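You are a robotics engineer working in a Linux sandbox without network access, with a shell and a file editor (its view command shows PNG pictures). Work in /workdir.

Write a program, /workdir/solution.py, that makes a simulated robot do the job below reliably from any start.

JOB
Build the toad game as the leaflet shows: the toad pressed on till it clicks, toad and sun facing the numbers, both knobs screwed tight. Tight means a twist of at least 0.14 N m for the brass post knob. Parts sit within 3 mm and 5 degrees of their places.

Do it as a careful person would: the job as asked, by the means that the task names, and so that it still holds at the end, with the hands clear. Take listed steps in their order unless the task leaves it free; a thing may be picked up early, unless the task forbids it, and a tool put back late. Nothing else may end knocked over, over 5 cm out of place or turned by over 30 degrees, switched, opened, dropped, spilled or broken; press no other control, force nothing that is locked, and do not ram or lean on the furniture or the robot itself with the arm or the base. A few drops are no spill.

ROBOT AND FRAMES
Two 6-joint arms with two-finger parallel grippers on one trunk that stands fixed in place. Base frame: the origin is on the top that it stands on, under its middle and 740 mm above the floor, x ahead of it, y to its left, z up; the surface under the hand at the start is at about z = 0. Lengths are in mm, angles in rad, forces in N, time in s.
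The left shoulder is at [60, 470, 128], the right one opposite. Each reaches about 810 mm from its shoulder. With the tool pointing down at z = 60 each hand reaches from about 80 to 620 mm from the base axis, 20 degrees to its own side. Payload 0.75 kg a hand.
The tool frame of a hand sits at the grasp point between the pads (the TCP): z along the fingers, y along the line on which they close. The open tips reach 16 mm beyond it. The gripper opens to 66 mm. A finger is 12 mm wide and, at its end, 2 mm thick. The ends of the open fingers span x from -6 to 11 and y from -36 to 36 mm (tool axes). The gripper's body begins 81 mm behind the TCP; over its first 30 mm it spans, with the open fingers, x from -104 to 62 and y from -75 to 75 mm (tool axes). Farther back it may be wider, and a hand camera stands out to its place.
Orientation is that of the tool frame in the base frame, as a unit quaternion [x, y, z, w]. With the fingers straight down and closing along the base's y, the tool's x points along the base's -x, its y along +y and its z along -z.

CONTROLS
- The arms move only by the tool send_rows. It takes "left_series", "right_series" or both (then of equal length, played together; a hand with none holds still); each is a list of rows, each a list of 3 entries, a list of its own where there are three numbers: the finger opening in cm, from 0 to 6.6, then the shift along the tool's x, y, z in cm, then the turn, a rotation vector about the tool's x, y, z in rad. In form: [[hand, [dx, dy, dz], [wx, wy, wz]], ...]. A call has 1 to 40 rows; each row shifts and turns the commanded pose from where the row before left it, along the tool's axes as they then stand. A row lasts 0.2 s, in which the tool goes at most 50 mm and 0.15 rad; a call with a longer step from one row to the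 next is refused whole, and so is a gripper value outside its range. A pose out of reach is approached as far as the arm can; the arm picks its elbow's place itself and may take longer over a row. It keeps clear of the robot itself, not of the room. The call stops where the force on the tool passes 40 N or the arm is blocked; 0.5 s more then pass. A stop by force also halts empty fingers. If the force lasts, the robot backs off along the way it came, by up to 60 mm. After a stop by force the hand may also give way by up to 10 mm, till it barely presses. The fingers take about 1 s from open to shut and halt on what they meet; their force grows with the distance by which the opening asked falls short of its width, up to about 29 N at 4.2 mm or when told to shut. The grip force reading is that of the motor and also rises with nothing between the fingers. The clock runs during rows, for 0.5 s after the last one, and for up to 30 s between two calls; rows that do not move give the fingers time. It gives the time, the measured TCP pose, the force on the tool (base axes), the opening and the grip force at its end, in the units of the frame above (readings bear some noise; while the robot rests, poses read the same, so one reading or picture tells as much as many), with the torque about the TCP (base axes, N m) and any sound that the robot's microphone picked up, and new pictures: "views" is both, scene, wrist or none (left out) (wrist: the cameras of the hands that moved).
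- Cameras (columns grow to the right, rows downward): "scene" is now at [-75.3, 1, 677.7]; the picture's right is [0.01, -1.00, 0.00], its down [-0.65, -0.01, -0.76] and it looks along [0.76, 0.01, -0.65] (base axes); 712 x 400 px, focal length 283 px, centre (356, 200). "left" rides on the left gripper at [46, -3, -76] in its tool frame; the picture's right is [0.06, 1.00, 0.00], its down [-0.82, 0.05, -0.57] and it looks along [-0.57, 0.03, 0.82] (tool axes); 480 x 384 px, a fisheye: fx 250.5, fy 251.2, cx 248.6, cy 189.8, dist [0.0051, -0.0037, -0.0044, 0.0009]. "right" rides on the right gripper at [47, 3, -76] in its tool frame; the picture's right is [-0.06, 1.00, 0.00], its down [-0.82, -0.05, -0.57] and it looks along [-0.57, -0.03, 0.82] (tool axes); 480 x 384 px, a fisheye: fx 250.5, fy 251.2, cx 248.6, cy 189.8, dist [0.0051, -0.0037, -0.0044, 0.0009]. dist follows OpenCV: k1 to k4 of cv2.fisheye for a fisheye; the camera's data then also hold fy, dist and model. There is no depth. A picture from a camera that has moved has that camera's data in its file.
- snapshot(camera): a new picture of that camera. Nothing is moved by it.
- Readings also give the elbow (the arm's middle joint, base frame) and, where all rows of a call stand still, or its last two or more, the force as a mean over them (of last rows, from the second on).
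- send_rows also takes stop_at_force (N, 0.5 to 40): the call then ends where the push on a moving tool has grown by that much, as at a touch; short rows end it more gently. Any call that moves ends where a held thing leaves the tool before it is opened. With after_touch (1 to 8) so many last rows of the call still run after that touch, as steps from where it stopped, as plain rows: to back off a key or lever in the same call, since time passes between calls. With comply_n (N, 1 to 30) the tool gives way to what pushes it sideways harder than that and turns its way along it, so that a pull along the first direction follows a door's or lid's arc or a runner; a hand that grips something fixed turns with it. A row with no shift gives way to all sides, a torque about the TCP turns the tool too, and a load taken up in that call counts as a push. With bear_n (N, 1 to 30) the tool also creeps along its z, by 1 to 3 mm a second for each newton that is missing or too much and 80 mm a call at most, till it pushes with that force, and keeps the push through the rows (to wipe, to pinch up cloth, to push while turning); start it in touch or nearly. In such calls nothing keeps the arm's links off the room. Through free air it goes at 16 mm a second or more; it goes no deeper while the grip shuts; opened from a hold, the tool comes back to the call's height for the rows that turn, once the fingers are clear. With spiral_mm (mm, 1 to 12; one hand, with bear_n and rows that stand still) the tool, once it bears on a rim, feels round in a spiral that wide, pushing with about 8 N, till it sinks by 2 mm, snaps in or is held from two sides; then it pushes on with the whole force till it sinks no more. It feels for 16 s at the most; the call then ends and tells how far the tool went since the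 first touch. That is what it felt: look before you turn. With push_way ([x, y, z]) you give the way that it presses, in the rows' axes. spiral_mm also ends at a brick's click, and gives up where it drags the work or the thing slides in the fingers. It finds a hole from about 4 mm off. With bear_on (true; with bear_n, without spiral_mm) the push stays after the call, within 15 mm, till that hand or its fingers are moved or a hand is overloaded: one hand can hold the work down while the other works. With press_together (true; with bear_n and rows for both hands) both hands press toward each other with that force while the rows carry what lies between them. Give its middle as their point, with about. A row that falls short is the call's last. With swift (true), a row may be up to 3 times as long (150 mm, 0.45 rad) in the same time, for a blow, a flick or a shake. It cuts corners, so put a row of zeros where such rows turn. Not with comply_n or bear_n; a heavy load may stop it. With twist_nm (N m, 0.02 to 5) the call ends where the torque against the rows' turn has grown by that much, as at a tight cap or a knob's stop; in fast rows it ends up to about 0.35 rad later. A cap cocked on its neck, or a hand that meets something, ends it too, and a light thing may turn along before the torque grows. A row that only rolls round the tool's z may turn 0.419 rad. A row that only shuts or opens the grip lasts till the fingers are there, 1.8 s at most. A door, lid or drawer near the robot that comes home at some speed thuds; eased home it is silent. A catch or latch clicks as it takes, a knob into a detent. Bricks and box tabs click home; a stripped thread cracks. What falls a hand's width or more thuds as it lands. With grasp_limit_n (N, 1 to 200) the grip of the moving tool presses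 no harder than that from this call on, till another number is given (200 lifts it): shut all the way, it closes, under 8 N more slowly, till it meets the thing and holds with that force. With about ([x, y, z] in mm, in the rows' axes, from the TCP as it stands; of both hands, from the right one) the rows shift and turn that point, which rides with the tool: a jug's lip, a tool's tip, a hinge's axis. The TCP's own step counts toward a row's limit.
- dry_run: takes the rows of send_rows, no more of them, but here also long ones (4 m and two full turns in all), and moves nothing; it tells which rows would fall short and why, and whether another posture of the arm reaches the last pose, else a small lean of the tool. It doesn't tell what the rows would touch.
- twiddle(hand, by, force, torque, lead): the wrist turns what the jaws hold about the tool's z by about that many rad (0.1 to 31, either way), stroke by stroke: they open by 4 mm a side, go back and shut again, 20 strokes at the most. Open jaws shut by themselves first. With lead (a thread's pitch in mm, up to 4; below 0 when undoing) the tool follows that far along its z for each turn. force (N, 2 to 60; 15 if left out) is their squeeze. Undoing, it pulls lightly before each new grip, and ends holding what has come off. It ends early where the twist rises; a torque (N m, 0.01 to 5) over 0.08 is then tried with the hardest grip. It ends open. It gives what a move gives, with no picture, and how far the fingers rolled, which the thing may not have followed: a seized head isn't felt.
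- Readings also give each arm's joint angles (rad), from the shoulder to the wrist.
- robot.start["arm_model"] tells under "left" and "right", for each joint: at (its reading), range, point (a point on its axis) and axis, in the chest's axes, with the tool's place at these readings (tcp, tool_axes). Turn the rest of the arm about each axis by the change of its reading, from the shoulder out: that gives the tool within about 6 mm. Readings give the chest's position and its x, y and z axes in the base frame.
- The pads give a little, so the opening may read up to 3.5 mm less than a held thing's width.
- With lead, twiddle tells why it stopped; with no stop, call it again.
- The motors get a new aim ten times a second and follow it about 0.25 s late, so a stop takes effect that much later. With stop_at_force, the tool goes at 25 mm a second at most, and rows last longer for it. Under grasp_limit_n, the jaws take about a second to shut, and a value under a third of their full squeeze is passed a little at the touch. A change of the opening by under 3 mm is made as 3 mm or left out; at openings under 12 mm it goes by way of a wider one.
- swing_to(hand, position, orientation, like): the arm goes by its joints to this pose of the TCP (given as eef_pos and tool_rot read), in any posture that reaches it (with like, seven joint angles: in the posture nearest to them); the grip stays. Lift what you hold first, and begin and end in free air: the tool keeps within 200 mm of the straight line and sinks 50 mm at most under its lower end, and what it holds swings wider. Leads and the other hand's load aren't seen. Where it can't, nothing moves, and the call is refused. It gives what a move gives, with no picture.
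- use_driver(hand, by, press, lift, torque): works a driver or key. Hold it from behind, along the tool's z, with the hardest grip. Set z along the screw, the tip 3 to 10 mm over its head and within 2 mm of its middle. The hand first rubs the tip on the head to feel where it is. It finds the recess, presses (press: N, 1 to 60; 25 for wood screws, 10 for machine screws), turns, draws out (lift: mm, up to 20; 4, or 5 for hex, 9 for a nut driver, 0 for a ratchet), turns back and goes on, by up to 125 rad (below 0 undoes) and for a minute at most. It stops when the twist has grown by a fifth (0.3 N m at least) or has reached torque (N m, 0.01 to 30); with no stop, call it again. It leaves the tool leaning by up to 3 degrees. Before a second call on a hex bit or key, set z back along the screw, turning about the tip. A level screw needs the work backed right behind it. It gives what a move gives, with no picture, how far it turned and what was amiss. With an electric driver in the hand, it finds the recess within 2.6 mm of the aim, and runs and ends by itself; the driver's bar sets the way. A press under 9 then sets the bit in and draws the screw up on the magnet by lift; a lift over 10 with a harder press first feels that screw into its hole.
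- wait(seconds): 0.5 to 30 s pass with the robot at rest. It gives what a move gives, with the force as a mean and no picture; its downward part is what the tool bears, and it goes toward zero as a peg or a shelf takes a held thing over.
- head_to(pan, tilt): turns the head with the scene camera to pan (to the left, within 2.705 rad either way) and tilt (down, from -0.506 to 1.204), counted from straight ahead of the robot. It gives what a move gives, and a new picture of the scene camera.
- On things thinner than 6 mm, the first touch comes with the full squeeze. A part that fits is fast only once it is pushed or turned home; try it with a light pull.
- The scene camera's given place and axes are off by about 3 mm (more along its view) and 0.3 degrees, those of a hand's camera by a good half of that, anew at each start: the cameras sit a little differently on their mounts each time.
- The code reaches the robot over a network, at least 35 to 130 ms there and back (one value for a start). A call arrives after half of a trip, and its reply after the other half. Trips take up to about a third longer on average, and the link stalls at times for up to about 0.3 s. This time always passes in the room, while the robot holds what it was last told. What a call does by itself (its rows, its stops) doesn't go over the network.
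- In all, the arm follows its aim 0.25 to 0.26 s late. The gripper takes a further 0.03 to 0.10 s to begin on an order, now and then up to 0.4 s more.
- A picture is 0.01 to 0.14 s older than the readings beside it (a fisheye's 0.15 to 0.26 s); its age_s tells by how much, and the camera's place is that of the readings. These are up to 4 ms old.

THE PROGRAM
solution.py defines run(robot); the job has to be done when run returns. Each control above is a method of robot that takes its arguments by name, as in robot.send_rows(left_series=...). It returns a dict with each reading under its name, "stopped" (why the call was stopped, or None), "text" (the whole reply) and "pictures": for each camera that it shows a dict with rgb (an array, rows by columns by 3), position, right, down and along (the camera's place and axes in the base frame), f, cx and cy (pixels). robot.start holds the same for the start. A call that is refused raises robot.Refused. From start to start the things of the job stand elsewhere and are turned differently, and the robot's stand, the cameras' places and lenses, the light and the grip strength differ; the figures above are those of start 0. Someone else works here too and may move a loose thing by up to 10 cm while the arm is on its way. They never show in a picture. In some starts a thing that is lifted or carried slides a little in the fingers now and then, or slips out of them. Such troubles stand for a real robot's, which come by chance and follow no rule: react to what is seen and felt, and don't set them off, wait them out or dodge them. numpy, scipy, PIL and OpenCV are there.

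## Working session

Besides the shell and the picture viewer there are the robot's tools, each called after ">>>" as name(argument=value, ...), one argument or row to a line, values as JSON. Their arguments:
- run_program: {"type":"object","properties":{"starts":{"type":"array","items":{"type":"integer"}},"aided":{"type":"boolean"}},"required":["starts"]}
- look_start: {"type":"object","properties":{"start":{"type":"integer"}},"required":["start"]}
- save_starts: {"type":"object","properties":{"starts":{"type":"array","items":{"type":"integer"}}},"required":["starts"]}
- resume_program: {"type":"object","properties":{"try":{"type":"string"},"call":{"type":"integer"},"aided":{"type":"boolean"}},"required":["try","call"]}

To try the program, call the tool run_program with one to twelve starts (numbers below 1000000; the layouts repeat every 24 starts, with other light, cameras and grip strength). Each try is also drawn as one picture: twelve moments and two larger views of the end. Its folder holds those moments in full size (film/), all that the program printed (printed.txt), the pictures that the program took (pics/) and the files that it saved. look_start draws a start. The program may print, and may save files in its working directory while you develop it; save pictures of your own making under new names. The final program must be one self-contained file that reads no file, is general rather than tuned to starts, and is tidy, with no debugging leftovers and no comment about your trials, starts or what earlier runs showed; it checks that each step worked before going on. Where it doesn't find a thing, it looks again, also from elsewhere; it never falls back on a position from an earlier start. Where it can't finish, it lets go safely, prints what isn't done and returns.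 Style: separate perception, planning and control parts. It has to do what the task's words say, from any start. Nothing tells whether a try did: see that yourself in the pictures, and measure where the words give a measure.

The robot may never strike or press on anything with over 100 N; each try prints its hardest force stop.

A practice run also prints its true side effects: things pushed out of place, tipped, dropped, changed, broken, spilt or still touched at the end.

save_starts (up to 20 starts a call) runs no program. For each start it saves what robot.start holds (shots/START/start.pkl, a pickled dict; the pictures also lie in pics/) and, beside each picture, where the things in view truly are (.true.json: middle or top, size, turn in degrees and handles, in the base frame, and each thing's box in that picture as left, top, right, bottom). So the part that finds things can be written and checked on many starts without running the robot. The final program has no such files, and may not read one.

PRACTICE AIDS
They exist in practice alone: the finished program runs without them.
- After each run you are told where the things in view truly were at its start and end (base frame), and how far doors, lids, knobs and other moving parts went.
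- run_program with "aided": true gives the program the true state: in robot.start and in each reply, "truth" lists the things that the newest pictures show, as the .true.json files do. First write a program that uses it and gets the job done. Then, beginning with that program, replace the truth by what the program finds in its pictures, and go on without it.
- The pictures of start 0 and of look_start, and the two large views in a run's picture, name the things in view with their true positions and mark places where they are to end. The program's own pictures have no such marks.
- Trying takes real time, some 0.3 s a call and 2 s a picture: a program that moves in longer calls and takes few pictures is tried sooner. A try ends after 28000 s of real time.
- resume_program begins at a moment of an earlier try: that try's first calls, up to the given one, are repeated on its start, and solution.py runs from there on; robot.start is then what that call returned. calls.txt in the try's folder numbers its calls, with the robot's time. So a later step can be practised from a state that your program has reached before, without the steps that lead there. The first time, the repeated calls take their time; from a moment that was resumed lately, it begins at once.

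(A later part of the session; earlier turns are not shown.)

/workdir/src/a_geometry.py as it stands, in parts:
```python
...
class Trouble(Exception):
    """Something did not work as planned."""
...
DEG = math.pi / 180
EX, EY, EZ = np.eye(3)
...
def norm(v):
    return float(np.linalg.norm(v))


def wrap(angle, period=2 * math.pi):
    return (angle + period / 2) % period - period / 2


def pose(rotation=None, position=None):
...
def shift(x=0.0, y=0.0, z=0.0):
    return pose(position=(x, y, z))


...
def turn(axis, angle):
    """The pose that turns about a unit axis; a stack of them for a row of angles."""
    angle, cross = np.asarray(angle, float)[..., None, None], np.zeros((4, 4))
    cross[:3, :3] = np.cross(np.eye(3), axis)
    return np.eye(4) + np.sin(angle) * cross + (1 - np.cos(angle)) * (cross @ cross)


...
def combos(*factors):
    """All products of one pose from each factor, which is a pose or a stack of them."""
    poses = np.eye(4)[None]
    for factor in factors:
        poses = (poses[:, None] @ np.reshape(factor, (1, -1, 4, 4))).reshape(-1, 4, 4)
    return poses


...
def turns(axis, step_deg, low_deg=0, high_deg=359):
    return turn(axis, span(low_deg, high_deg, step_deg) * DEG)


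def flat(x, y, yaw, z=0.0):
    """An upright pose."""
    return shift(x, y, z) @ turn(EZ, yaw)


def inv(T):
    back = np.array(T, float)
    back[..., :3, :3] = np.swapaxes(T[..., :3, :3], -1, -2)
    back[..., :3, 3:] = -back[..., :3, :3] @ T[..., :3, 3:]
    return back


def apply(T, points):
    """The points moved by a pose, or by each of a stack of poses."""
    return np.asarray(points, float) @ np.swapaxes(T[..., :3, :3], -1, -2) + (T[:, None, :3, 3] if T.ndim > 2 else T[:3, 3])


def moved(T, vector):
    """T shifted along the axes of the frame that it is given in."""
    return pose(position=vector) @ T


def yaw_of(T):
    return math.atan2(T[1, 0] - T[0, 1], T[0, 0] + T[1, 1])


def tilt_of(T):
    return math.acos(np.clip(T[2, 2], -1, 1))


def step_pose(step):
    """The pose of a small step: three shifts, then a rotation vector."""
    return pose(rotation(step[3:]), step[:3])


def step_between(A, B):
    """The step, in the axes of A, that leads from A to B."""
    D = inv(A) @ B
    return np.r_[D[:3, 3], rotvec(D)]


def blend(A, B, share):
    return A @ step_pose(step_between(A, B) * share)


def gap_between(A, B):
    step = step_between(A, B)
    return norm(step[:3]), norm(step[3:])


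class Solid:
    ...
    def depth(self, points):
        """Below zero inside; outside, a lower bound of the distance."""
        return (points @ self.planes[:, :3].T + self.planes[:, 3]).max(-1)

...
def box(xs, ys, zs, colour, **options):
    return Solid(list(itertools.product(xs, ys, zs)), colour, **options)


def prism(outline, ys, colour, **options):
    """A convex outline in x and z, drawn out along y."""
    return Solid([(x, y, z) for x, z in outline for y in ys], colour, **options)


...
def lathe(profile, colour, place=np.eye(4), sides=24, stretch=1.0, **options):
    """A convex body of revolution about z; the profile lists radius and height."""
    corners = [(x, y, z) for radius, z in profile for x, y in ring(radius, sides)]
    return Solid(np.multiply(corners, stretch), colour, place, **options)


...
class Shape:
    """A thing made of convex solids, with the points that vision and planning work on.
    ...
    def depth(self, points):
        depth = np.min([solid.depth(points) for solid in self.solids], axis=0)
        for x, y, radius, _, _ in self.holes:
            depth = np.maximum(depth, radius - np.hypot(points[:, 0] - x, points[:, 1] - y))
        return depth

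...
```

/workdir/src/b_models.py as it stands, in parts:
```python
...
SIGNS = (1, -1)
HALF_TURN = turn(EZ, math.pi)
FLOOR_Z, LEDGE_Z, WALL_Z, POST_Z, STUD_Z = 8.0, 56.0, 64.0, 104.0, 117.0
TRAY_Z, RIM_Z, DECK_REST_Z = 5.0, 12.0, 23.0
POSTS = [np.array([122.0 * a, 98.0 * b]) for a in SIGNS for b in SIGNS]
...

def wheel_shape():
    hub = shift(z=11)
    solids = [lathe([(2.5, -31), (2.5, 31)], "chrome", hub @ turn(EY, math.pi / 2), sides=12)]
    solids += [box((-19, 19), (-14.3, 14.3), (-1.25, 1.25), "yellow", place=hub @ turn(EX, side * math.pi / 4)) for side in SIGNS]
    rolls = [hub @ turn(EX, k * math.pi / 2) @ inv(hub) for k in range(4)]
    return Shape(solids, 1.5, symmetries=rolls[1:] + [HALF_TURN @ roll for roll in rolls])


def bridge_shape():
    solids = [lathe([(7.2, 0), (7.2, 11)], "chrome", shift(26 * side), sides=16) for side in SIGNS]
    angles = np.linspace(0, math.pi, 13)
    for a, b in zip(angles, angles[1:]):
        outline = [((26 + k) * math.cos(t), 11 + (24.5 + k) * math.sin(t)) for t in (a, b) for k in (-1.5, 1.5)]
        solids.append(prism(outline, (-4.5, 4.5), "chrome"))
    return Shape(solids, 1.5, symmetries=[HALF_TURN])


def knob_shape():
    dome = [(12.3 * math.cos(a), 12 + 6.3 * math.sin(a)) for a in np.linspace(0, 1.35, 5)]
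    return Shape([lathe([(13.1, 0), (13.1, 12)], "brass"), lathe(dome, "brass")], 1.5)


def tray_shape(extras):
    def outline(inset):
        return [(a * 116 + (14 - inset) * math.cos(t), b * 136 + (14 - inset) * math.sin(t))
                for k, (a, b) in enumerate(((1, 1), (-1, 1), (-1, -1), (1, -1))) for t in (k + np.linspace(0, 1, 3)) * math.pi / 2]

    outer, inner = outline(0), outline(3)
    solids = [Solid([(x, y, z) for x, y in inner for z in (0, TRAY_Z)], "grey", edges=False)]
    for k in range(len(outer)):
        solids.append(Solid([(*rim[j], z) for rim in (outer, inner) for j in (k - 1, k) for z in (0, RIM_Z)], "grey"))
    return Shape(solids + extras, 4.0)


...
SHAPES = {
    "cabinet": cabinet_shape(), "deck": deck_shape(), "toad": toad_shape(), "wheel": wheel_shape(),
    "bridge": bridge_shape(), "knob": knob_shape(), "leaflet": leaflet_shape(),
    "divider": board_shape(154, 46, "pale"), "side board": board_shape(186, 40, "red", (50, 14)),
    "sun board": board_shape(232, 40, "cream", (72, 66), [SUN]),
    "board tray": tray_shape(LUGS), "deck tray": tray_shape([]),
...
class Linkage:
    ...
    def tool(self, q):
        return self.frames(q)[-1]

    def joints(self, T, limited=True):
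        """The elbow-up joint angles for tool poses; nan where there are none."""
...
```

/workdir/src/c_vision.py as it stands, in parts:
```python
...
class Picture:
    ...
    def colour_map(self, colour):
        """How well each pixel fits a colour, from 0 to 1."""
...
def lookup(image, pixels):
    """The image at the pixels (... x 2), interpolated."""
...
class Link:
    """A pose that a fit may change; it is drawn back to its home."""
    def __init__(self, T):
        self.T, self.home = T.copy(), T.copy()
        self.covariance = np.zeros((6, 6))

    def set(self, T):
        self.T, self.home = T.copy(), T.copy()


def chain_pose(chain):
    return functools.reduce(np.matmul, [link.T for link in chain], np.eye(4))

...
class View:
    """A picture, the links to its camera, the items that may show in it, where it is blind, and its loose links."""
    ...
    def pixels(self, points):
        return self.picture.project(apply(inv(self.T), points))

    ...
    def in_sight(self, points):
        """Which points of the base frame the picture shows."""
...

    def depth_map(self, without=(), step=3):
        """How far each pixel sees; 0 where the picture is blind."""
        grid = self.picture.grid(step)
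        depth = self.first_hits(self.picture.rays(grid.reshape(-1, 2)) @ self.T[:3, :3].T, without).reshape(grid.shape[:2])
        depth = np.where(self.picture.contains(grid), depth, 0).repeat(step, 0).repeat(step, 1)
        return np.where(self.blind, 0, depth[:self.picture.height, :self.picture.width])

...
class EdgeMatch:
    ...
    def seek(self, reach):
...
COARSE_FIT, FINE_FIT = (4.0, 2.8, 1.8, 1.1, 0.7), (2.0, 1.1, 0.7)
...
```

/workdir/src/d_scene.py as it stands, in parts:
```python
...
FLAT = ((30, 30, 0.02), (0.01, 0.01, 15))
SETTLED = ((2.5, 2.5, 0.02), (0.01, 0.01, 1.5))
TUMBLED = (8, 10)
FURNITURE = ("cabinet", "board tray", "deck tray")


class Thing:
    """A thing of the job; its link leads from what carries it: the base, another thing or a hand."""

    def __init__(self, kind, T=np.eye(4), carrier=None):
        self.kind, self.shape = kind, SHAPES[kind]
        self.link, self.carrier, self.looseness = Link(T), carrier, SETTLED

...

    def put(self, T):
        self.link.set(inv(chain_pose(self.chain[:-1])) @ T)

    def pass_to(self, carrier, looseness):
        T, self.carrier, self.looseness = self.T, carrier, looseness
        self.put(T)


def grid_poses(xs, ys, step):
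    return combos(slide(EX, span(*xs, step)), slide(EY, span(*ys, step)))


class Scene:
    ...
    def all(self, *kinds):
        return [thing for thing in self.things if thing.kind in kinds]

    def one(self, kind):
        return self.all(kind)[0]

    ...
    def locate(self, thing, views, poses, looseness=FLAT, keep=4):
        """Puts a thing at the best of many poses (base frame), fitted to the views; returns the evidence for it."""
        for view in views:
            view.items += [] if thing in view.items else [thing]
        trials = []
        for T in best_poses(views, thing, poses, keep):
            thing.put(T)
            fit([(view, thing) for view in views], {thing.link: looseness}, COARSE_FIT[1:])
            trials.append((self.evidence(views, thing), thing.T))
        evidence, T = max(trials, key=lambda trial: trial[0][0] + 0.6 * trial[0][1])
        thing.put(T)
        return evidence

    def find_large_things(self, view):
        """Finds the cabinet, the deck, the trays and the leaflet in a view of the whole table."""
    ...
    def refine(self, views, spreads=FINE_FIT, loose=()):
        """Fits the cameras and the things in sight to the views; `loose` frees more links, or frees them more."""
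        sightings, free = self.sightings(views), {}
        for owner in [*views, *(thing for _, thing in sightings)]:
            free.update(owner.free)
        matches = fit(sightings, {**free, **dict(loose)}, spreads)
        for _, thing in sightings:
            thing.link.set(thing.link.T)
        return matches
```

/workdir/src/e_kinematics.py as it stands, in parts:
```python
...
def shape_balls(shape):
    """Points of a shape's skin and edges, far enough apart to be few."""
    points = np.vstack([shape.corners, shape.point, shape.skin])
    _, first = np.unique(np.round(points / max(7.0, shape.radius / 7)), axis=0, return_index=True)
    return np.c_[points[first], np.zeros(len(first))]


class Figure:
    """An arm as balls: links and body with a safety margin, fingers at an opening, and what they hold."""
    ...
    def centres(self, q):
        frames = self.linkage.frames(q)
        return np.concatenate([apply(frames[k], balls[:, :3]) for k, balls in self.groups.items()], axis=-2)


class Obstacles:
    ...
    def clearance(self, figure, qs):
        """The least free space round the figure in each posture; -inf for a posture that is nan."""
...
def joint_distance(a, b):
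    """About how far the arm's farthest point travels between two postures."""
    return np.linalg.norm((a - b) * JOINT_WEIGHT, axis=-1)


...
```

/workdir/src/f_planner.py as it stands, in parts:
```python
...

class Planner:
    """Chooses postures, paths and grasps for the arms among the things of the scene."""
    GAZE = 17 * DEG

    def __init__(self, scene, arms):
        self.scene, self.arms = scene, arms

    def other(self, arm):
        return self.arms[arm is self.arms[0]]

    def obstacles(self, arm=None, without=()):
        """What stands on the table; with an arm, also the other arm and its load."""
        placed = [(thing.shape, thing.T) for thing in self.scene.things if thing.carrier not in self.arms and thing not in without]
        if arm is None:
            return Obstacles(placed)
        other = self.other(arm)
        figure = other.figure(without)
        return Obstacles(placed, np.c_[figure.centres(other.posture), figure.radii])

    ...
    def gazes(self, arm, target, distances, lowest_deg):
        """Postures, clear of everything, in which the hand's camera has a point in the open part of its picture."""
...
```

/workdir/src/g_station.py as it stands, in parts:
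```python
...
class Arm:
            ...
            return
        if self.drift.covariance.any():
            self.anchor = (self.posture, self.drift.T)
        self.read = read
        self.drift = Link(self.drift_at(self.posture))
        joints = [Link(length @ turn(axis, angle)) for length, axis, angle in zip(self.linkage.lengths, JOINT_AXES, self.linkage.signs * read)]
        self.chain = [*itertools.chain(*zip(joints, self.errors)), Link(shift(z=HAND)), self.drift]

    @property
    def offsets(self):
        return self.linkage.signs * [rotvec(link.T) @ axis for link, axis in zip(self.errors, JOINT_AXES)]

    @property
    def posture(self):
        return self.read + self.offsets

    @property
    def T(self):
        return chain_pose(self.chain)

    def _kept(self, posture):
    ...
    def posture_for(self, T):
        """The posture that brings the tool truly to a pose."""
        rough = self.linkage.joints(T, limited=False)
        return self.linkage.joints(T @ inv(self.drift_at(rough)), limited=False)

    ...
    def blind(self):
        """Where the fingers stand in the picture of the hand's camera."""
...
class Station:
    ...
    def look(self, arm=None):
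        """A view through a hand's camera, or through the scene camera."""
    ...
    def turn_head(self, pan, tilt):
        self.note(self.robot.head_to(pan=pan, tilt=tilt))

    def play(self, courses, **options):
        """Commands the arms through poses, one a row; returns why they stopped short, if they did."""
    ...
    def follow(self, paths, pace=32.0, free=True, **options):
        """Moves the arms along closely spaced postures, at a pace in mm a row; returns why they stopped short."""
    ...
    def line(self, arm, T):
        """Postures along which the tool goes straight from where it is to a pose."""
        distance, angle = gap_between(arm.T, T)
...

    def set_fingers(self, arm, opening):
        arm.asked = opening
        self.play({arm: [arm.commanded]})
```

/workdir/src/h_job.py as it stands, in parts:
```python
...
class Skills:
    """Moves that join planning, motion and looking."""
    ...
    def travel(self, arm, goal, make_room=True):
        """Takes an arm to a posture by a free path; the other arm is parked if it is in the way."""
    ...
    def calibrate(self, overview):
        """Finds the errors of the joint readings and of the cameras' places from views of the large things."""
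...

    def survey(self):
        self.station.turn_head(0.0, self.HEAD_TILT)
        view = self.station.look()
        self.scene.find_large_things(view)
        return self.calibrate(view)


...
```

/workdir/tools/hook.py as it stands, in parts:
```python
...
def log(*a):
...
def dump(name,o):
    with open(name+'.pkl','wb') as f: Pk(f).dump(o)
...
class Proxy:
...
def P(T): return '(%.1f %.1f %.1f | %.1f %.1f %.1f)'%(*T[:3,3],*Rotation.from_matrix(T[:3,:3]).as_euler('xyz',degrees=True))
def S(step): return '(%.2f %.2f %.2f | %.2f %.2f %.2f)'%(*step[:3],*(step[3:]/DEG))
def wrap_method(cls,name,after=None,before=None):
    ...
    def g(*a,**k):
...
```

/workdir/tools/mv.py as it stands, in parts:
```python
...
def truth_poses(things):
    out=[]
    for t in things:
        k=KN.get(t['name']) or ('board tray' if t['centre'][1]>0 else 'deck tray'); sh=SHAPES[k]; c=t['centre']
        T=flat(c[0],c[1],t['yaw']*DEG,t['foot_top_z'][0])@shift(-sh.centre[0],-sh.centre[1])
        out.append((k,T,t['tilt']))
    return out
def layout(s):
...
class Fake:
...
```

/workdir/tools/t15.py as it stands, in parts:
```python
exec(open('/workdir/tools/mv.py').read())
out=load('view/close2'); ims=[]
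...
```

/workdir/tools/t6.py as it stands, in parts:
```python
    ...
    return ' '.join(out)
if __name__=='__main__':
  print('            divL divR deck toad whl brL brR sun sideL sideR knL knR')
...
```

View /workdir/view/a.png

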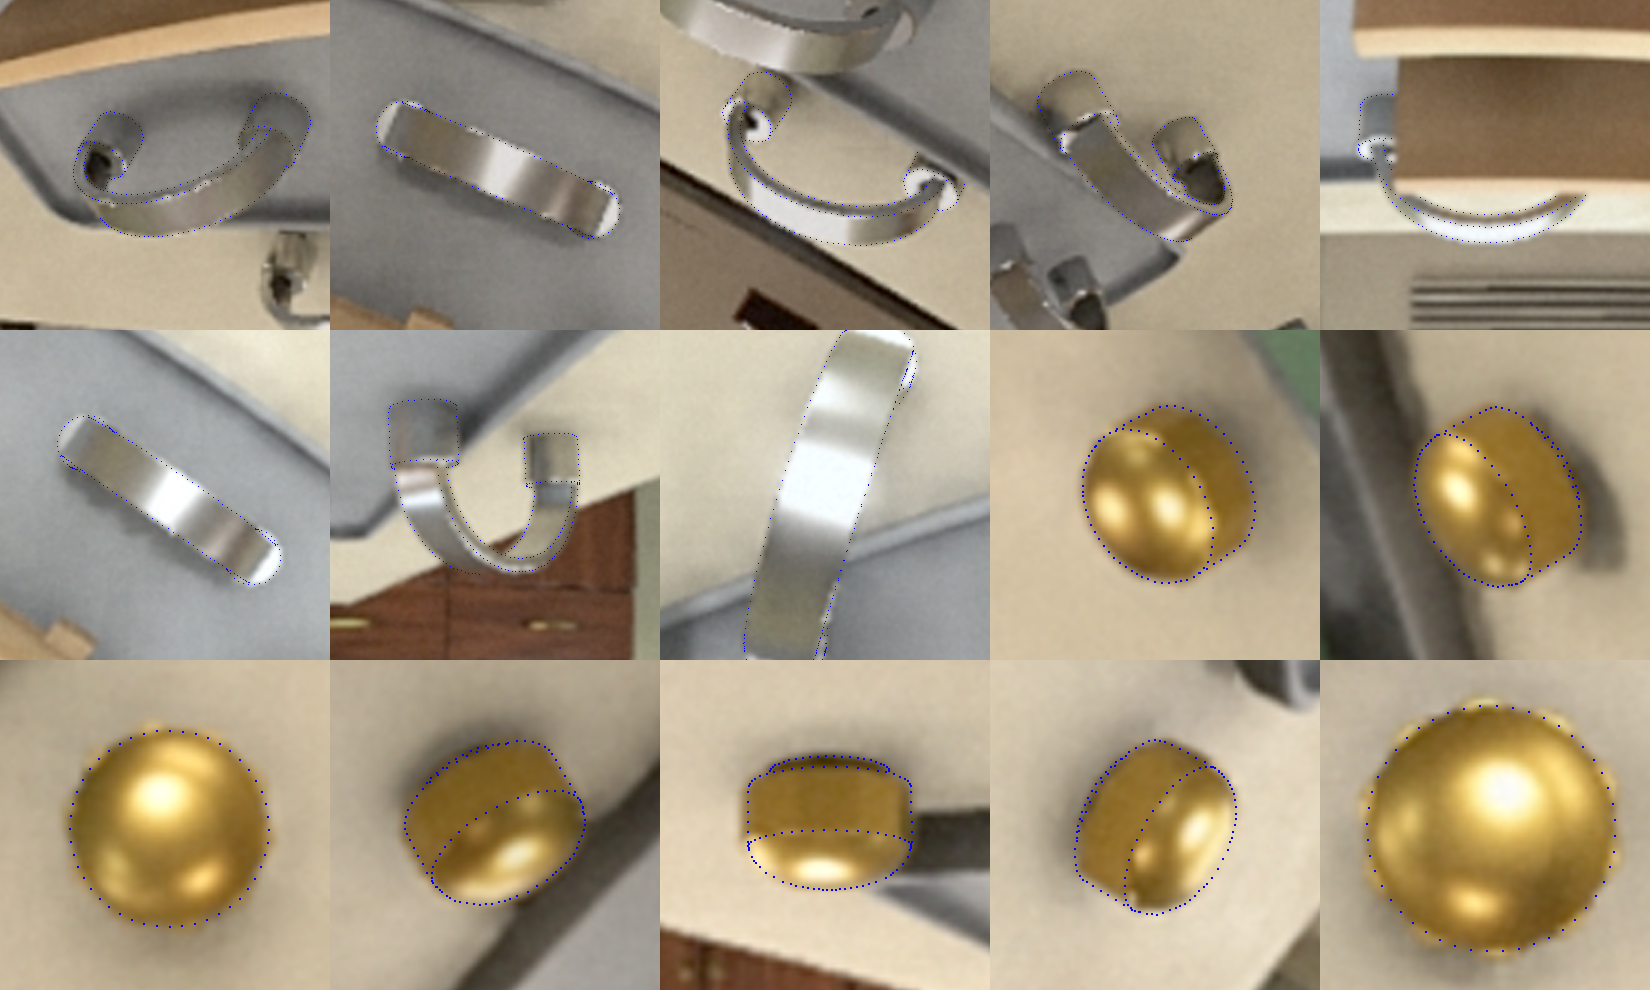

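```bash
cd /workdir; python3 - <<'E'
p='src/b_models.py'; s=open(p).read()
old=s[s.index('def wheel_shape'):s.index('def tray_shape')]
new='''def wheel_shape():
    hub = shift(z=WHEEL_HUB_Z)
    solids = [lathe([(2.2, -31), (2.2, 31)], "chrome", hub @ turn(EY, math.pi / 2), sides=12)]
    solids += [box((-18.9, 18.9), (-13.9, 13.9), (-1.4, 1.4), "yellow", place=hub @ turn(EX, side * math.pi / 4)) for side in SIGNS]
    rolls = combos(hub, turns(EX, 90), inv(hub), turns(EZ, 180))
    return Shape(solids, 1.5, symmetries=rolls[1:])


def bridge_shape():
    solids = [lathe([(7.35, 0), (7.35, 12.8)], "chrome", shift(26 * side), sides=16) for side in SIGNS]
    angles = np.linspace(0, math.pi, 17)
    for a, b in zip(angles, angles[1:]):
        outline = [((27.6 + k) * math.cos(t), 12.1 + (22.9 + k) * math.sin(t)) for t in (a, b) for k in (-1.6, 1.6)]
        solids.append(prism(outline, (-5.9, 5.9), "chrome"))
    return Shape(solids, 1.5, symmetries=[HALF_TURN])


def knob_shape():
    dome = [(12.6 * math.cos(a), 12.1 + 6.6 * math.sin(a)) for a in np.linspace(0, 1.35, 5)]
    solids = [lathe([(12.9, 2.5), (12.9, 12.1)], "brass"), lathe(dome, "brass"), lathe([(9.4, 0), (9.4, 2.5)], "brass")]
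    return Shape(solids, 1.5, symmetries=turns(EZ, 15)[1:])


'''
s=s.replace(old,new)
s=s.replace("TRAY_Z, RIM_Z, DECK_REST_Z = 5.0, 12.0, 23.0","TRAY_Z, RIM_Z, DECK_REST_Z, WHEEL_HUB_Z = 5.0, 12.0, 23.0, 10.8")
open(p,'w').write(s)

p='src/c_vision.py'; s=open(p).read()
s=s.replace('''        self.T, self.home = T.copy(), T.copy()


def chain_pose''','''        self.T, self.home = T.copy(), T.copy()

    def accept(self, looseness):
        """Moves the home to where a fit has put the link, along the axes on which it is loose."""
        loose = np.r_[np.broadcast_to(looseness[0], 3) > 0.4, np.broadcast_to(looseness[1], 3) > 0.4]
        self.home = self.home @ step_pose(step_between(self.home, self.T) * loose)


def chain_pose''')
open(p,'w').write(s)

p='src/d_scene.py'; s=open(p).read()
s=s.replace('''            thing.link.set(thing.link.T)
        return matches''','''            thing.link.accept(thing.looseness)
        return matches''')
s=s.replace('''            trials.append((self.evidence(views, thing), thing.T))
        evidence, T = max(trials, key=lambda trial: trial[0][0] + 0.6 * trial[0][1])
        thing.put(T)
        return evidence
''','''            thing.link.accept(looseness)
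            trials.append((self.evidence(views, thing), thing.link.home))
        evidence, T = max(trials, key=lambda trial: trial[0][0] + 0.6 * trial[0][1])
        thing.link.set(T)
        return evidence

    def ground(self, points):
        """The height of the flat surface that lies on top at each point, and the thing that it belongs to."""
        heights, owners = np.zeros(len(points)), np.full(len(points), None)
        for thing in self.all(*FURNITURE, "deck"):
            local, slab = apply(inv(thing.T), points), thing.shape.solids[0].corners
            top = thing.T[2, 3] + slab[:, 2].max()
            over = np.all(np.abs(local[:, :2]) < slab[:, :2].max(0), axis=1) & (heights < top) & (not thing.held)
            heights[over], owners[over] = top, thing
        return heights, owners

    def spots(self, xs, ys, step, without=()):
        """Points of the ground within a rectangle on which nothing known stands."""
        points = grid_poses(xs, ys, step)[:, :3, 3]
        points[:, 2] = self.ground(points)[0]
        for thing in self.things:
            if thing not in without:
                points = points[thing.shape.depth(apply(inv(thing.T), points + 9 * EZ)) > 2]
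        return points

    def search(self, thing, views, spots):
        """Looks for a small thing at many spots, in each way that it may lie; returns whether it was found."""
        if thing.kind != "bridge":
            colour = "yellow" if thing.kind == "wheel" else "brass"
            middles, hints = spots + thing.shape.centre[2] * EZ, np.zeros(len(spots))
            for view in views:
                near = cv2.dilate(view.picture.colour_map(colour), np.ones((5, 5), np.uint8))
                hints = np.maximum(hints, lookup(near, view.pixels(middles)) * view.in_sight(middles))
            spots = spots[hints > 0.4]
        if not len(spots):
            return False
        poses = combos(np.array([pose(position=spot) for spot in spots]), RESTS[thing.kind])
        edges, colours = self.locate(thing, views, poses, RESTING, keep=6)
        self.set_down(thing)
        return edges > 0.55 and colours > 0.45

    def set_down(self, thing):
        """Lets a thing rest on what lies under it: quite flat, if it nearly is."""
        heights, owners = self.ground(thing.middle[None])
        level = tilt_of(thing.T) < 3 * DEG and abs(thing.T[2, 3] - heights[0]) < 2.5
        if level:
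            thing.put(flat(*thing.T[:2, 3], yaw_of(thing.T), heights[0]))
        thing.pass_to(owners[0], SETTLED if level else LEANING)
''')
s=s.replace('''TUMBLED = (8, 10)
''','''RESTING, LEANING = (4.0, 5.0), (2.5, 2.0)
''')
s=s.replace('''FURNITURE = ("cabinet", "board tray", "deck tray")
''','''FURNITURE = ("cabinet", "board tray", "deck tray")
# The ways in which a small thing may lie on a spot.
RESTS = {
    "knob": np.eye(4), "wheel": turns(EZ, 10, 0, 170), "toad": turns(EZ, 12),
    "bridge": combos(turns(EZ, 10), [np.eye(4), shift(0, 18, 7.3) @ turn(EX, 94 * DEG)]),
}
# Where each small thing is looked for first: ranges of x and y.
HAUNTS = {"bridge": ((500, 740), (130, 520)), **dict.fromkeys(("toad", "wheel", "knob"), ((420, 720), (-550, -110)))}
''')
s=s.replace('''    def put(self, T):''','''    @property
    def held(self):
        return isinstance(self.carrier, Arm)

    def put(self, T):''')
open(p,'w').write(s)

p='src/f_planner.py'; s=open(p).read()
s=s.replace("if thing.carrier not in self.arms and thing not in without]","if not thing.held and thing not in without]")
s=s.replace('''class Planner:''','''PAD = np.array([3.0, 0.0, 8.0])


def pinches(places, yaws_deg, tilts_deg):
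    """Tool poses that pinch from above at places: the line of closing is y turned by a yaw, and the hand leans about it."""
    return combos(places, turn(EZ, np.multiply(yaws_deg, DEG)), turn(EY, math.pi + np.multiply(tilts_deg, DEG)), shift(*-PAD))


def glide(A, B, swing=None, spacing=12.0):
    """Upright poses from A to B; the yaw changes by `swing`, or else the short way."""
    swing = wrap(yaw_of(B) - yaw_of(A)) if swing is None else swing
    count = math.ceil(max(norm(B[:2, 3] - A[:2, 3]), 170 * abs(swing)) / spacing) + 1
    poses = turn(EZ, yaw_of(A) + np.linspace(0, swing, count))
    poses[:, :2, 3] = np.linspace(A[:2, 3], B[:2, 3], count)
    return poses


def leading(flags):
    """How many of the flags along the last axis are true before the first false one."""
    return np.cumprod(flags, axis=-1).sum(-1)


class Planner:''')
s+='''
    def outlook(self, arm, points):
        """The posture from which the arm's camera sees most of many points of the ground."""
        postures = self.gazes(arm, points.mean(0), (210, 260, 310), 50)[:24]
        items = self.scene.things + self.other(arm).items()

        def seen(posture):
            view = View(arm.picture, [Link(arm.linkage.tool(posture)), arm.mount], items, arm.blind())
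            return np.mean(view.shows_well(points)) - joint_distance(posture, arm.posture) / 8000

        return max(postures, key=seen, default=None)

    def crowding(self, poses):
        """For poses of the cabinet: how far it would push into the trays, and three times that for other things."""
        worst = np.zeros(len(poses))
        for thing in self.scene.things:
            if thing.kind != "cabinet" and thing.carrier is None:
                tray = thing.kind in FURNITURE
                points = apply(thing.T, shape_balls(thing.shape)[:, :3] if thing.kind in RESTS else thing.shape.point[::3])
                points = points[(points[:, 2] < STUD_Z) & (np.abs(points[:, 1] - poses[0, 1, 3]) < 300)]
                if len(points):
                    inside = np.min(SHAPES["cabinet"].high[:2] - np.abs(apply(inv(poses), points)[..., :2]), axis=2).max(1)
                    worst += np.maximum(inside + 2, 0) if tray else 3 * np.maximum(inside + 8, 0)
        return worst

    def cabinet_tracks(self, goal):
        """Tracks along which the cabinet can slide to a goal: to a spot with room, round there, and on; the best first."""
        start, tracks = self.scene.one("cabinet").T, []
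        short = wrap(yaw_of(goal) - yaw_of(start))
        spots = [start, goal, *moved(goal, 0 * EZ) @ np.eye(4)[None][:0], *grid_poses((0, 120), (-45, 45), 15) @ goal]
        for swing in (short, short - math.copysign(2 * math.pi, short))[:1 + (abs(short) > 140 * DEG)]:
            options = []
            for spot in spots:
                first, last = (flat(*spot[:2, 3], yaw_of(T)) for T in (start, goal))
                track = np.vstack([glide(start, first), glide(first, last, swing)[1:], glide(last, goal)[1:]])
                options.append((self.crowding(track[::2]).max() + 0.25 * len(track) + 0.03 * spot[0, 3], track))
            tracks.append(min(options, key=lambda option: option[0])[1])
        return tracks

    def post_grips(self, track):
        """Grips on two posts, one for each arm, with which the cabinet can go farthest along a track; and how far."""
        cabinet, choices = self.scene.one("cabinet"), []
        grips = pinches([shift(*post, POST_Z - 20) for post in POSTS], (0, 90, 180, 270), (0, 20, -20))
        others, everything = self.obstacles(without=[cabinet]), self.obstacles()
        for arm in self.arms:
            figure, tools = Figure(arm.linkage, POST_OPENING), track[None] @ grips[:, None]
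            postures, above = (arm.linkage.joints(moved(tools, height * EZ)) for height in (0, POST_RISE))
            steady = np.abs(np.diff(postures, axis=1, prepend=postures[:, :1])).max(2) < 0.35
            steady[:, 0] &= np.minimum(everything.clearance(figure, postures[:, 0]), everything.clearance(figure, above[:, 0])) > 3
            counts = leading(steady & np.isfinite(above).all(2))
            counts = [leading(others.clearance(figure, q[:count]) > 6) for q, count in zip(postures, counts)]
            choices.append([(count, grip, figure.centres(q[:count]), figure.radii) for count, grip, q in zip(counts, grips, postures) if count > 1])
        best, most = (0, None), 0
        pairs = sorted(itertools.product(*choices), key=lambda pair: -min(pair[0][0], pair[1][0]))
        for (count_a, grip_a, balls_a, radii), (count_b, grip_b, balls_b, _) in pairs:
            lean = 0.5 * (grip_a[2, 2] + grip_b[2, 2] + 2) / (1 - math.cos(20 * DEG))
            if min(count_a, count_b) - lean > most and norm(grip_a[:2, 3] - grip_b[:2, 3]) > 100:
                count = leading([np.min(cdist(a, b) - radii - radii[:, None]) > 12 for a, b in zip(balls_a, balls_b)])
                if count - lean > most:
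                    best, most = (count, (grip_a, grip_b)), count - lean
        return best
'''
s=s.replace("*moved(goal, 0 * EZ) @ np.eye(4)[None][:0], ","")
s=s.replace("PAD = np.array([3.0, 0.0, 8.0])\n","PAD = np.array([3.0, 0.0, 8.0])\nPOST_OPENING, POST_RISE = 44.0, 55.0\n")
open(p,'w').write(s)

p='src/c_vision.py'; s=open(p).read()
s=s.replace('''    def depth_map(self''','''    def shows_well(self, points):
        """Which points of the ground a small thing would be seen on, whole and from near enough."""
        near = np.linalg.norm(points - self.T[:3, 3], axis=1) < 1.5 * self.picture.focal[0]
        return near & self.in_sight(points + 4 * EZ) & self.in_sight(points + 30 * EZ)

    def depth_map(self''')
open(p,'w').write(s)

p='src/g_station.py'; s=open(p).read()
s=s.replace('''    def set_fingers(self, arm, opening):
        arm.asked = opening
        self.play({arm: [arm.commanded]})
''','''    def settle(self, arm, T, point=PAD, tolerance=0.5, tries=4):
        """Brings the tool straight to a pose, and corrects till a point of it is there; returns by how much it misses."""
        for attempt in range(tries + 1):
            miss = max(norm(apply(arm.T, point) - apply(T, point)), 60 * gap_between(arm.T, T)[1])
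            if miss < tolerance or attempt == tries:
                return miss
            if self.follow({arm: self.line(arm, T)}, pace=16.0):
                raise Trouble(f"the {arm.side} hand met something")

    def set_fingers(self, arms, opening):
        for arm in arms:
            arm.asked = opening
        self.play({arm: [arm.commanded] for arm in arms})
''')
open(p,'w').write(s)

p='src/h_job.py'; s=open(p).read()
old=s[s.index('    def survey('):]
new='''    def seek(self, things, area, views=()):
        """Looks over an area, from more and more places, till the small things are found; returns those that are not."""
        views, missing = list(views), list(things)
        self.scene.things = [thing for thing in self.scene.things if thing not in things]
        unseen = self.scene.spots(*area, 20)
        for attempt in range(5):
            for view in views:
                view.items = [item for item in view.items if item not in missing]
                unseen = unseen[~view.shows_well(unseen)]
            for thing in list(missing) if attempt else ():
                if self.scene.search(thing, views, self.scene.spots(*area, 5)):
                    self.scene.things.append(thing)
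                    missing.remove(thing)
                for view in views if thing in missing else ():
                    view.items = [item for item in view.items if item is not thing]
            if not missing or attempt == 4:
                return missing
            unseen = unseen if len(unseen) > 5 else self.scene.spots(*area, 20)
            arm = self.arms[int(unseen[:, 1].mean() < 0)]
            self.travel(arm, self.planner.outlook(arm, unseen))
            views.append(self.station.look(arm))
            self.scene.refine(views[-1:], COARSE_FIT)

    def survey(self):
        self.station.turn_head(0.0, self.HEAD_TILT)
        view = self.station.look()
        self.scene.find_large_things(view)
        views = self.calibrate(view)
        for kinds in (("toad", "wheel", "knob", "knob"), ("bridge", "bridge")):
            area = HAUNTS[kinds[0]]
            near = [view for view in views if view.shows_well(self.scene.spots(*area, 20)).mean() > 0.2]
            self.seek([Thing(kind) for kind in kinds], area, near)

    def find_cabinet(self):
        """Finds the cabinet and the trays again near where they are thought to be."""
        view, cabinet = self.station.look(), self.scene.one("cabinet")
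        edges, _ = self.scene.locate(cabinet, [view], combos(cabinet.T, grid_poses((-30, 30), (-30, 30), 6), turns(EZ, 3, -15, 15)))
        if edges < 0.6:
            edges, _ = self.scene.locate(cabinet, [view], combos(cabinet.T, grid_poses((-130, 130), (-130, 130), 8), turns(EZ, 4, -70, 70)))
        if edges < 0.5:
            raise Trouble("the cabinet was lost from sight")
        self.scene.refine([view], COARSE_FIT, {tray.link: FLAT for tray in self.scene.all(*FURNITURE)})

    def drag(self, track, grips):
        """Slides the cabinet along a track by two of its posts."""
        station, cabinet = self.station, self.scene.one("cabinet")
        hands = list(zip(self.arms, grips))
        station.set_fingers(self.arms, POST_OPENING)
        for arm, grip in hands:
            self.travel(arm, arm.posture_for(moved(cabinet.T @ grip, POST_RISE * EZ)))
        views = [station.look(arm) for arm in self.arms]
        self.scene.refine(views, COARSE_FIT)
        if self.scene.evidence(views, cabinet)[0] < 0.55:
            return
        for rise in (POST_RISE / 2 + 8, 0):
            if station.follow({arm: np.linspace(arm.posture, arm.posture_for(moved(cabinet.T @ grip, rise * EZ)), 8) for arm, grip in hands}, 12):
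                raise Trouble("a hand met the cabinet")
        station.set_fingers(self.arms, 0)
        if all(17 < arm.opening < 30 for arm in self.arms):
            holds = [inv(track[0]) @ arm.linkage.tool(arm.posture) for arm in self.arms]
            station.follow({arm: arm.linkage.joints(track @ hold, limited=False) for arm, hold in zip(self.arms, holds)}, 16, free=False)
            ends = [arm.linkage.tool(arm.posture) @ inv(hold) for arm, hold in zip(self.arms, holds)]
            middle = blend(*ends, 0.5)
            cabinet.put(flat(*middle[:2, 3], yaw_of(middle)))
        station.set_fingers(self.arms, POST_OPENING)
        station.follow({arm: np.linspace(arm.posture, arm.posture_for(moved(arm.T, POST_RISE * EZ)), 8) for arm in self.arms}, 16)

    def place_cabinet(self, goal):
        """Slides the cabinet to where the arms can reach all its places."""
        for _ in range(7):
            distance, angle = gap_between(self.scene.one("cabinet").T, goal)
            if distance < 9 and angle < 4 * DEG:
                return
            options = [(track, *self.planner.post_grips(track)) for track in self.planner.cabinet_tracks(goal)]
            track, count, grips = min(options, key=lambda option: len(option[0]) - option[1] + 1000 * (option[1] < 2))
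            if count < 2:
                raise Trouble("no two posts of the cabinet are within reach")
            self.drag(track[:count], grips)
            self.find_cabinet()
        raise Trouble("the cabinet did not come to its place")


def run(robot):
    Skills(robot).survey()
'''
s=s.replace(old,new); open(p,'w').write(s)
E
cat > tools/x_drag.py <<'E'
wrap_method(Scene,'locate',lambda r,s,th,*a,**k:log('locate',th.kind,np.round(r,2),P(th.T)))
wrap_method(Planner,'post_grips',lambda r,s,tr:log('grips',len(tr),r[0],r[1] and [P(g) for g in r[1]],'crowd',s.crowding(tr).max()))
wrap_method(Station,'set_fingers',lambda r,s,arms,o:log('fingers',o,[(a.opening,a.force) for a in arms]))
wrap_method(Station,'follow',lambda r,s,paths,*a,**k:[log('follow',arm.side,r,S(step_between(arm.linkage.tool(p[-1]),arm.linkage.tool(arm.posture))),arm.force) for arm,p in paths.items() if len(paths)>1])
def run(robot):
    robot=Proxy(robot); J=Skills(robot); J.survey(); dump('c%d'%DEV['calls'],J)
    for t in J.scene.things: log(t.kind,P(t.T),t.carrier and t.carrier.kind)
    y=np.mean([t.T[1,3] for t in J.scene.all('board tray','deck tray')]); G_=flat(430,y,90*DEG)
    while J.planner.crowding(G_[None])[0]>12 and G_[0,3]<470: G_[0,3]+=5
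    log('goal',P(G_)); J.place_cabinet(G_); log('done',P(J.scene.one('cabinet').T)); dump('c%d'%DEV['calls'],J)
E
cat > tools/t16.py <<'E'
exec(open('/workdir/tools/mv.py').read())
def world(s):
    J=Skills(Fake(s))
    for k,T,tilt in layout(s):
        J.scene.things.append(Thing(k,T))
    for t in J.scene.things:
        if t.kind not in FURNITURE+('leaflet',):
            o=[u for u in J.scene.all('board tray','deck tray') if np.all(np.abs(apply(inv(u.T),t.middle)[:2])<(127,147))]
            if o: t.pass_to(o[0],SETTLED)
    return J
if __name__=='__main__':
  for s in range(24):
    t0=time.time(); J=world(s); cab=J.scene.one('cabinet'); y=np.mean([t.T[1,3] for t in J.scene.all('board tray','deck tray')]); G_=flat(430,y,90*DEG); out=[]
    while J.planner.crowding(G_[None])[0]>12 and G_[0,3]<470: G_[0,3]+=5
    for i in range(5):
        d,a=gap_between(cab.T,G_)
        if d<9 and a<4*DEG: break
        track,count,grips=min([(tr,*J.planner.post_grips(tr)) for tr in J.planner.cabinet_tracks(G_)],key=lambda o:len(o[0])-o[1]+1000*(o[1]<2))
        out.append('%d/%d c%.0f'%(count,len(track),J.planner.crowding(track).max()))
        if count<2: break
        cab.put(track[count-1])
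    print(s,P(G_),out,round(time.time()-t0,1))
E
python3 tools/t16.py
```

```text
0 (430.0 11.0 0.0 | 0.0 0.0 90.0) ['9/9 c0'] 0.1
1 (430.0 -45.0 0.0 | 0.0 0.0 90.0) ['14/55 c7', '7/42 c7', '3/40 c5', '0/38 c5'] 0.8
2 (470.0 -43.0 0.0 | 0.0 0.0 90.0) ['2/38 c15', '0/38 c15'] 0.2
3 (430.0 -44.0 0.0 | 0.0 0.0 90.0) ['9/13 c0', '5/5 c0'] 0.2
4 (440.0 55.0 0.0 | 0.0 0.0 90.0) ['24/59 c7', '7/36 c7', '14/30 c7', '17/17 c7'] 0.6
5 (430.0 55.5 0.0 | 0.0 0.0 90.0) ['5/5 c0'] 0.1
6 (430.0 60.0 0.0 | 0.0 0.0 90.0) ['17/26 c14', '11/11 c1'] 0.2
7 (430.0 12.0 0.0 | 0.0 0.0 90.0) ['10/30 c16', '14/21 c16', '8/8 c0'] 0.3
8 (430.0 -45.0 0.0 | 0.0 0.0 90.0) ['21/33 c6', '13/13 c6'] 0.3
9 (430.0 69.2 0.0 | 0.0 0.0 90.0) ['8/29 c1', '0/22 c1'] 0.2
10 (430.0 49.5 0.0 | 0.0 0.0 90.0) ['2/32 c29', '6/27 c31', '0/26 c29'] 0.3
11 (430.0 12.0 0.0 | 0.0 0.0 90.0) [] 0.0
12 (430.0 6.2 0.0 | 0.0 0.0 90.0) ['6/6 c0'] 0.1
13 (430.0 -44.5 0.0 | 0.0 0.0 90.0) ['10/30 c7', '13/21 c7', '10/10 c0'] 0.3
14 (430.0 -43.0 0.0 | 0.0 0.0 90.0) ['8/35 c2', '10/28 c2', '19/19 c2'] 0.3
15 (430.0 54.5 0.0 | 0.0 0.0 90.0) ['17/25 c6', '10/10 c5'] 0.2
16 (430.0 76.2 0.0 | 0.0 0.0 90.0) ['22/33 c0', '7/13 c2', '7/7 c13'] 0.3
17 (430.0 -50.0 0.0 | 0.0 0.0 90.0) ['15/34 c8', '17/20 c8', '4/4 c0'] 0.2
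18 (430.0 39.6 0.0 | 0.0 0.0 90.0) ['15/15 c0'] 0.1
19 (430.0 -42.0 0.0 | 0.0 0.0 90.0) ['17/37 c10', '13/21 c10', '10/10 c0'] 0.3
20 (430.0 -4.1 0.0 | 0.0 0.0 90.0) ['17/34 c18', '18/18 c20'] 0.2
21 (430.0 13.0 0.0 | 0.0 0.0 90.0) ['14/29 c8', '16/16 c8'] 0.2
22 (430.0 -45.0 0.0 | 0.0 0.0 90.0) ['6/6 c0'] 0.1
23 (430.0 -41.5 0.0 | 0.0 0.0 90.0) ['17/27 c1', '12/12 c0'] 0.2
```

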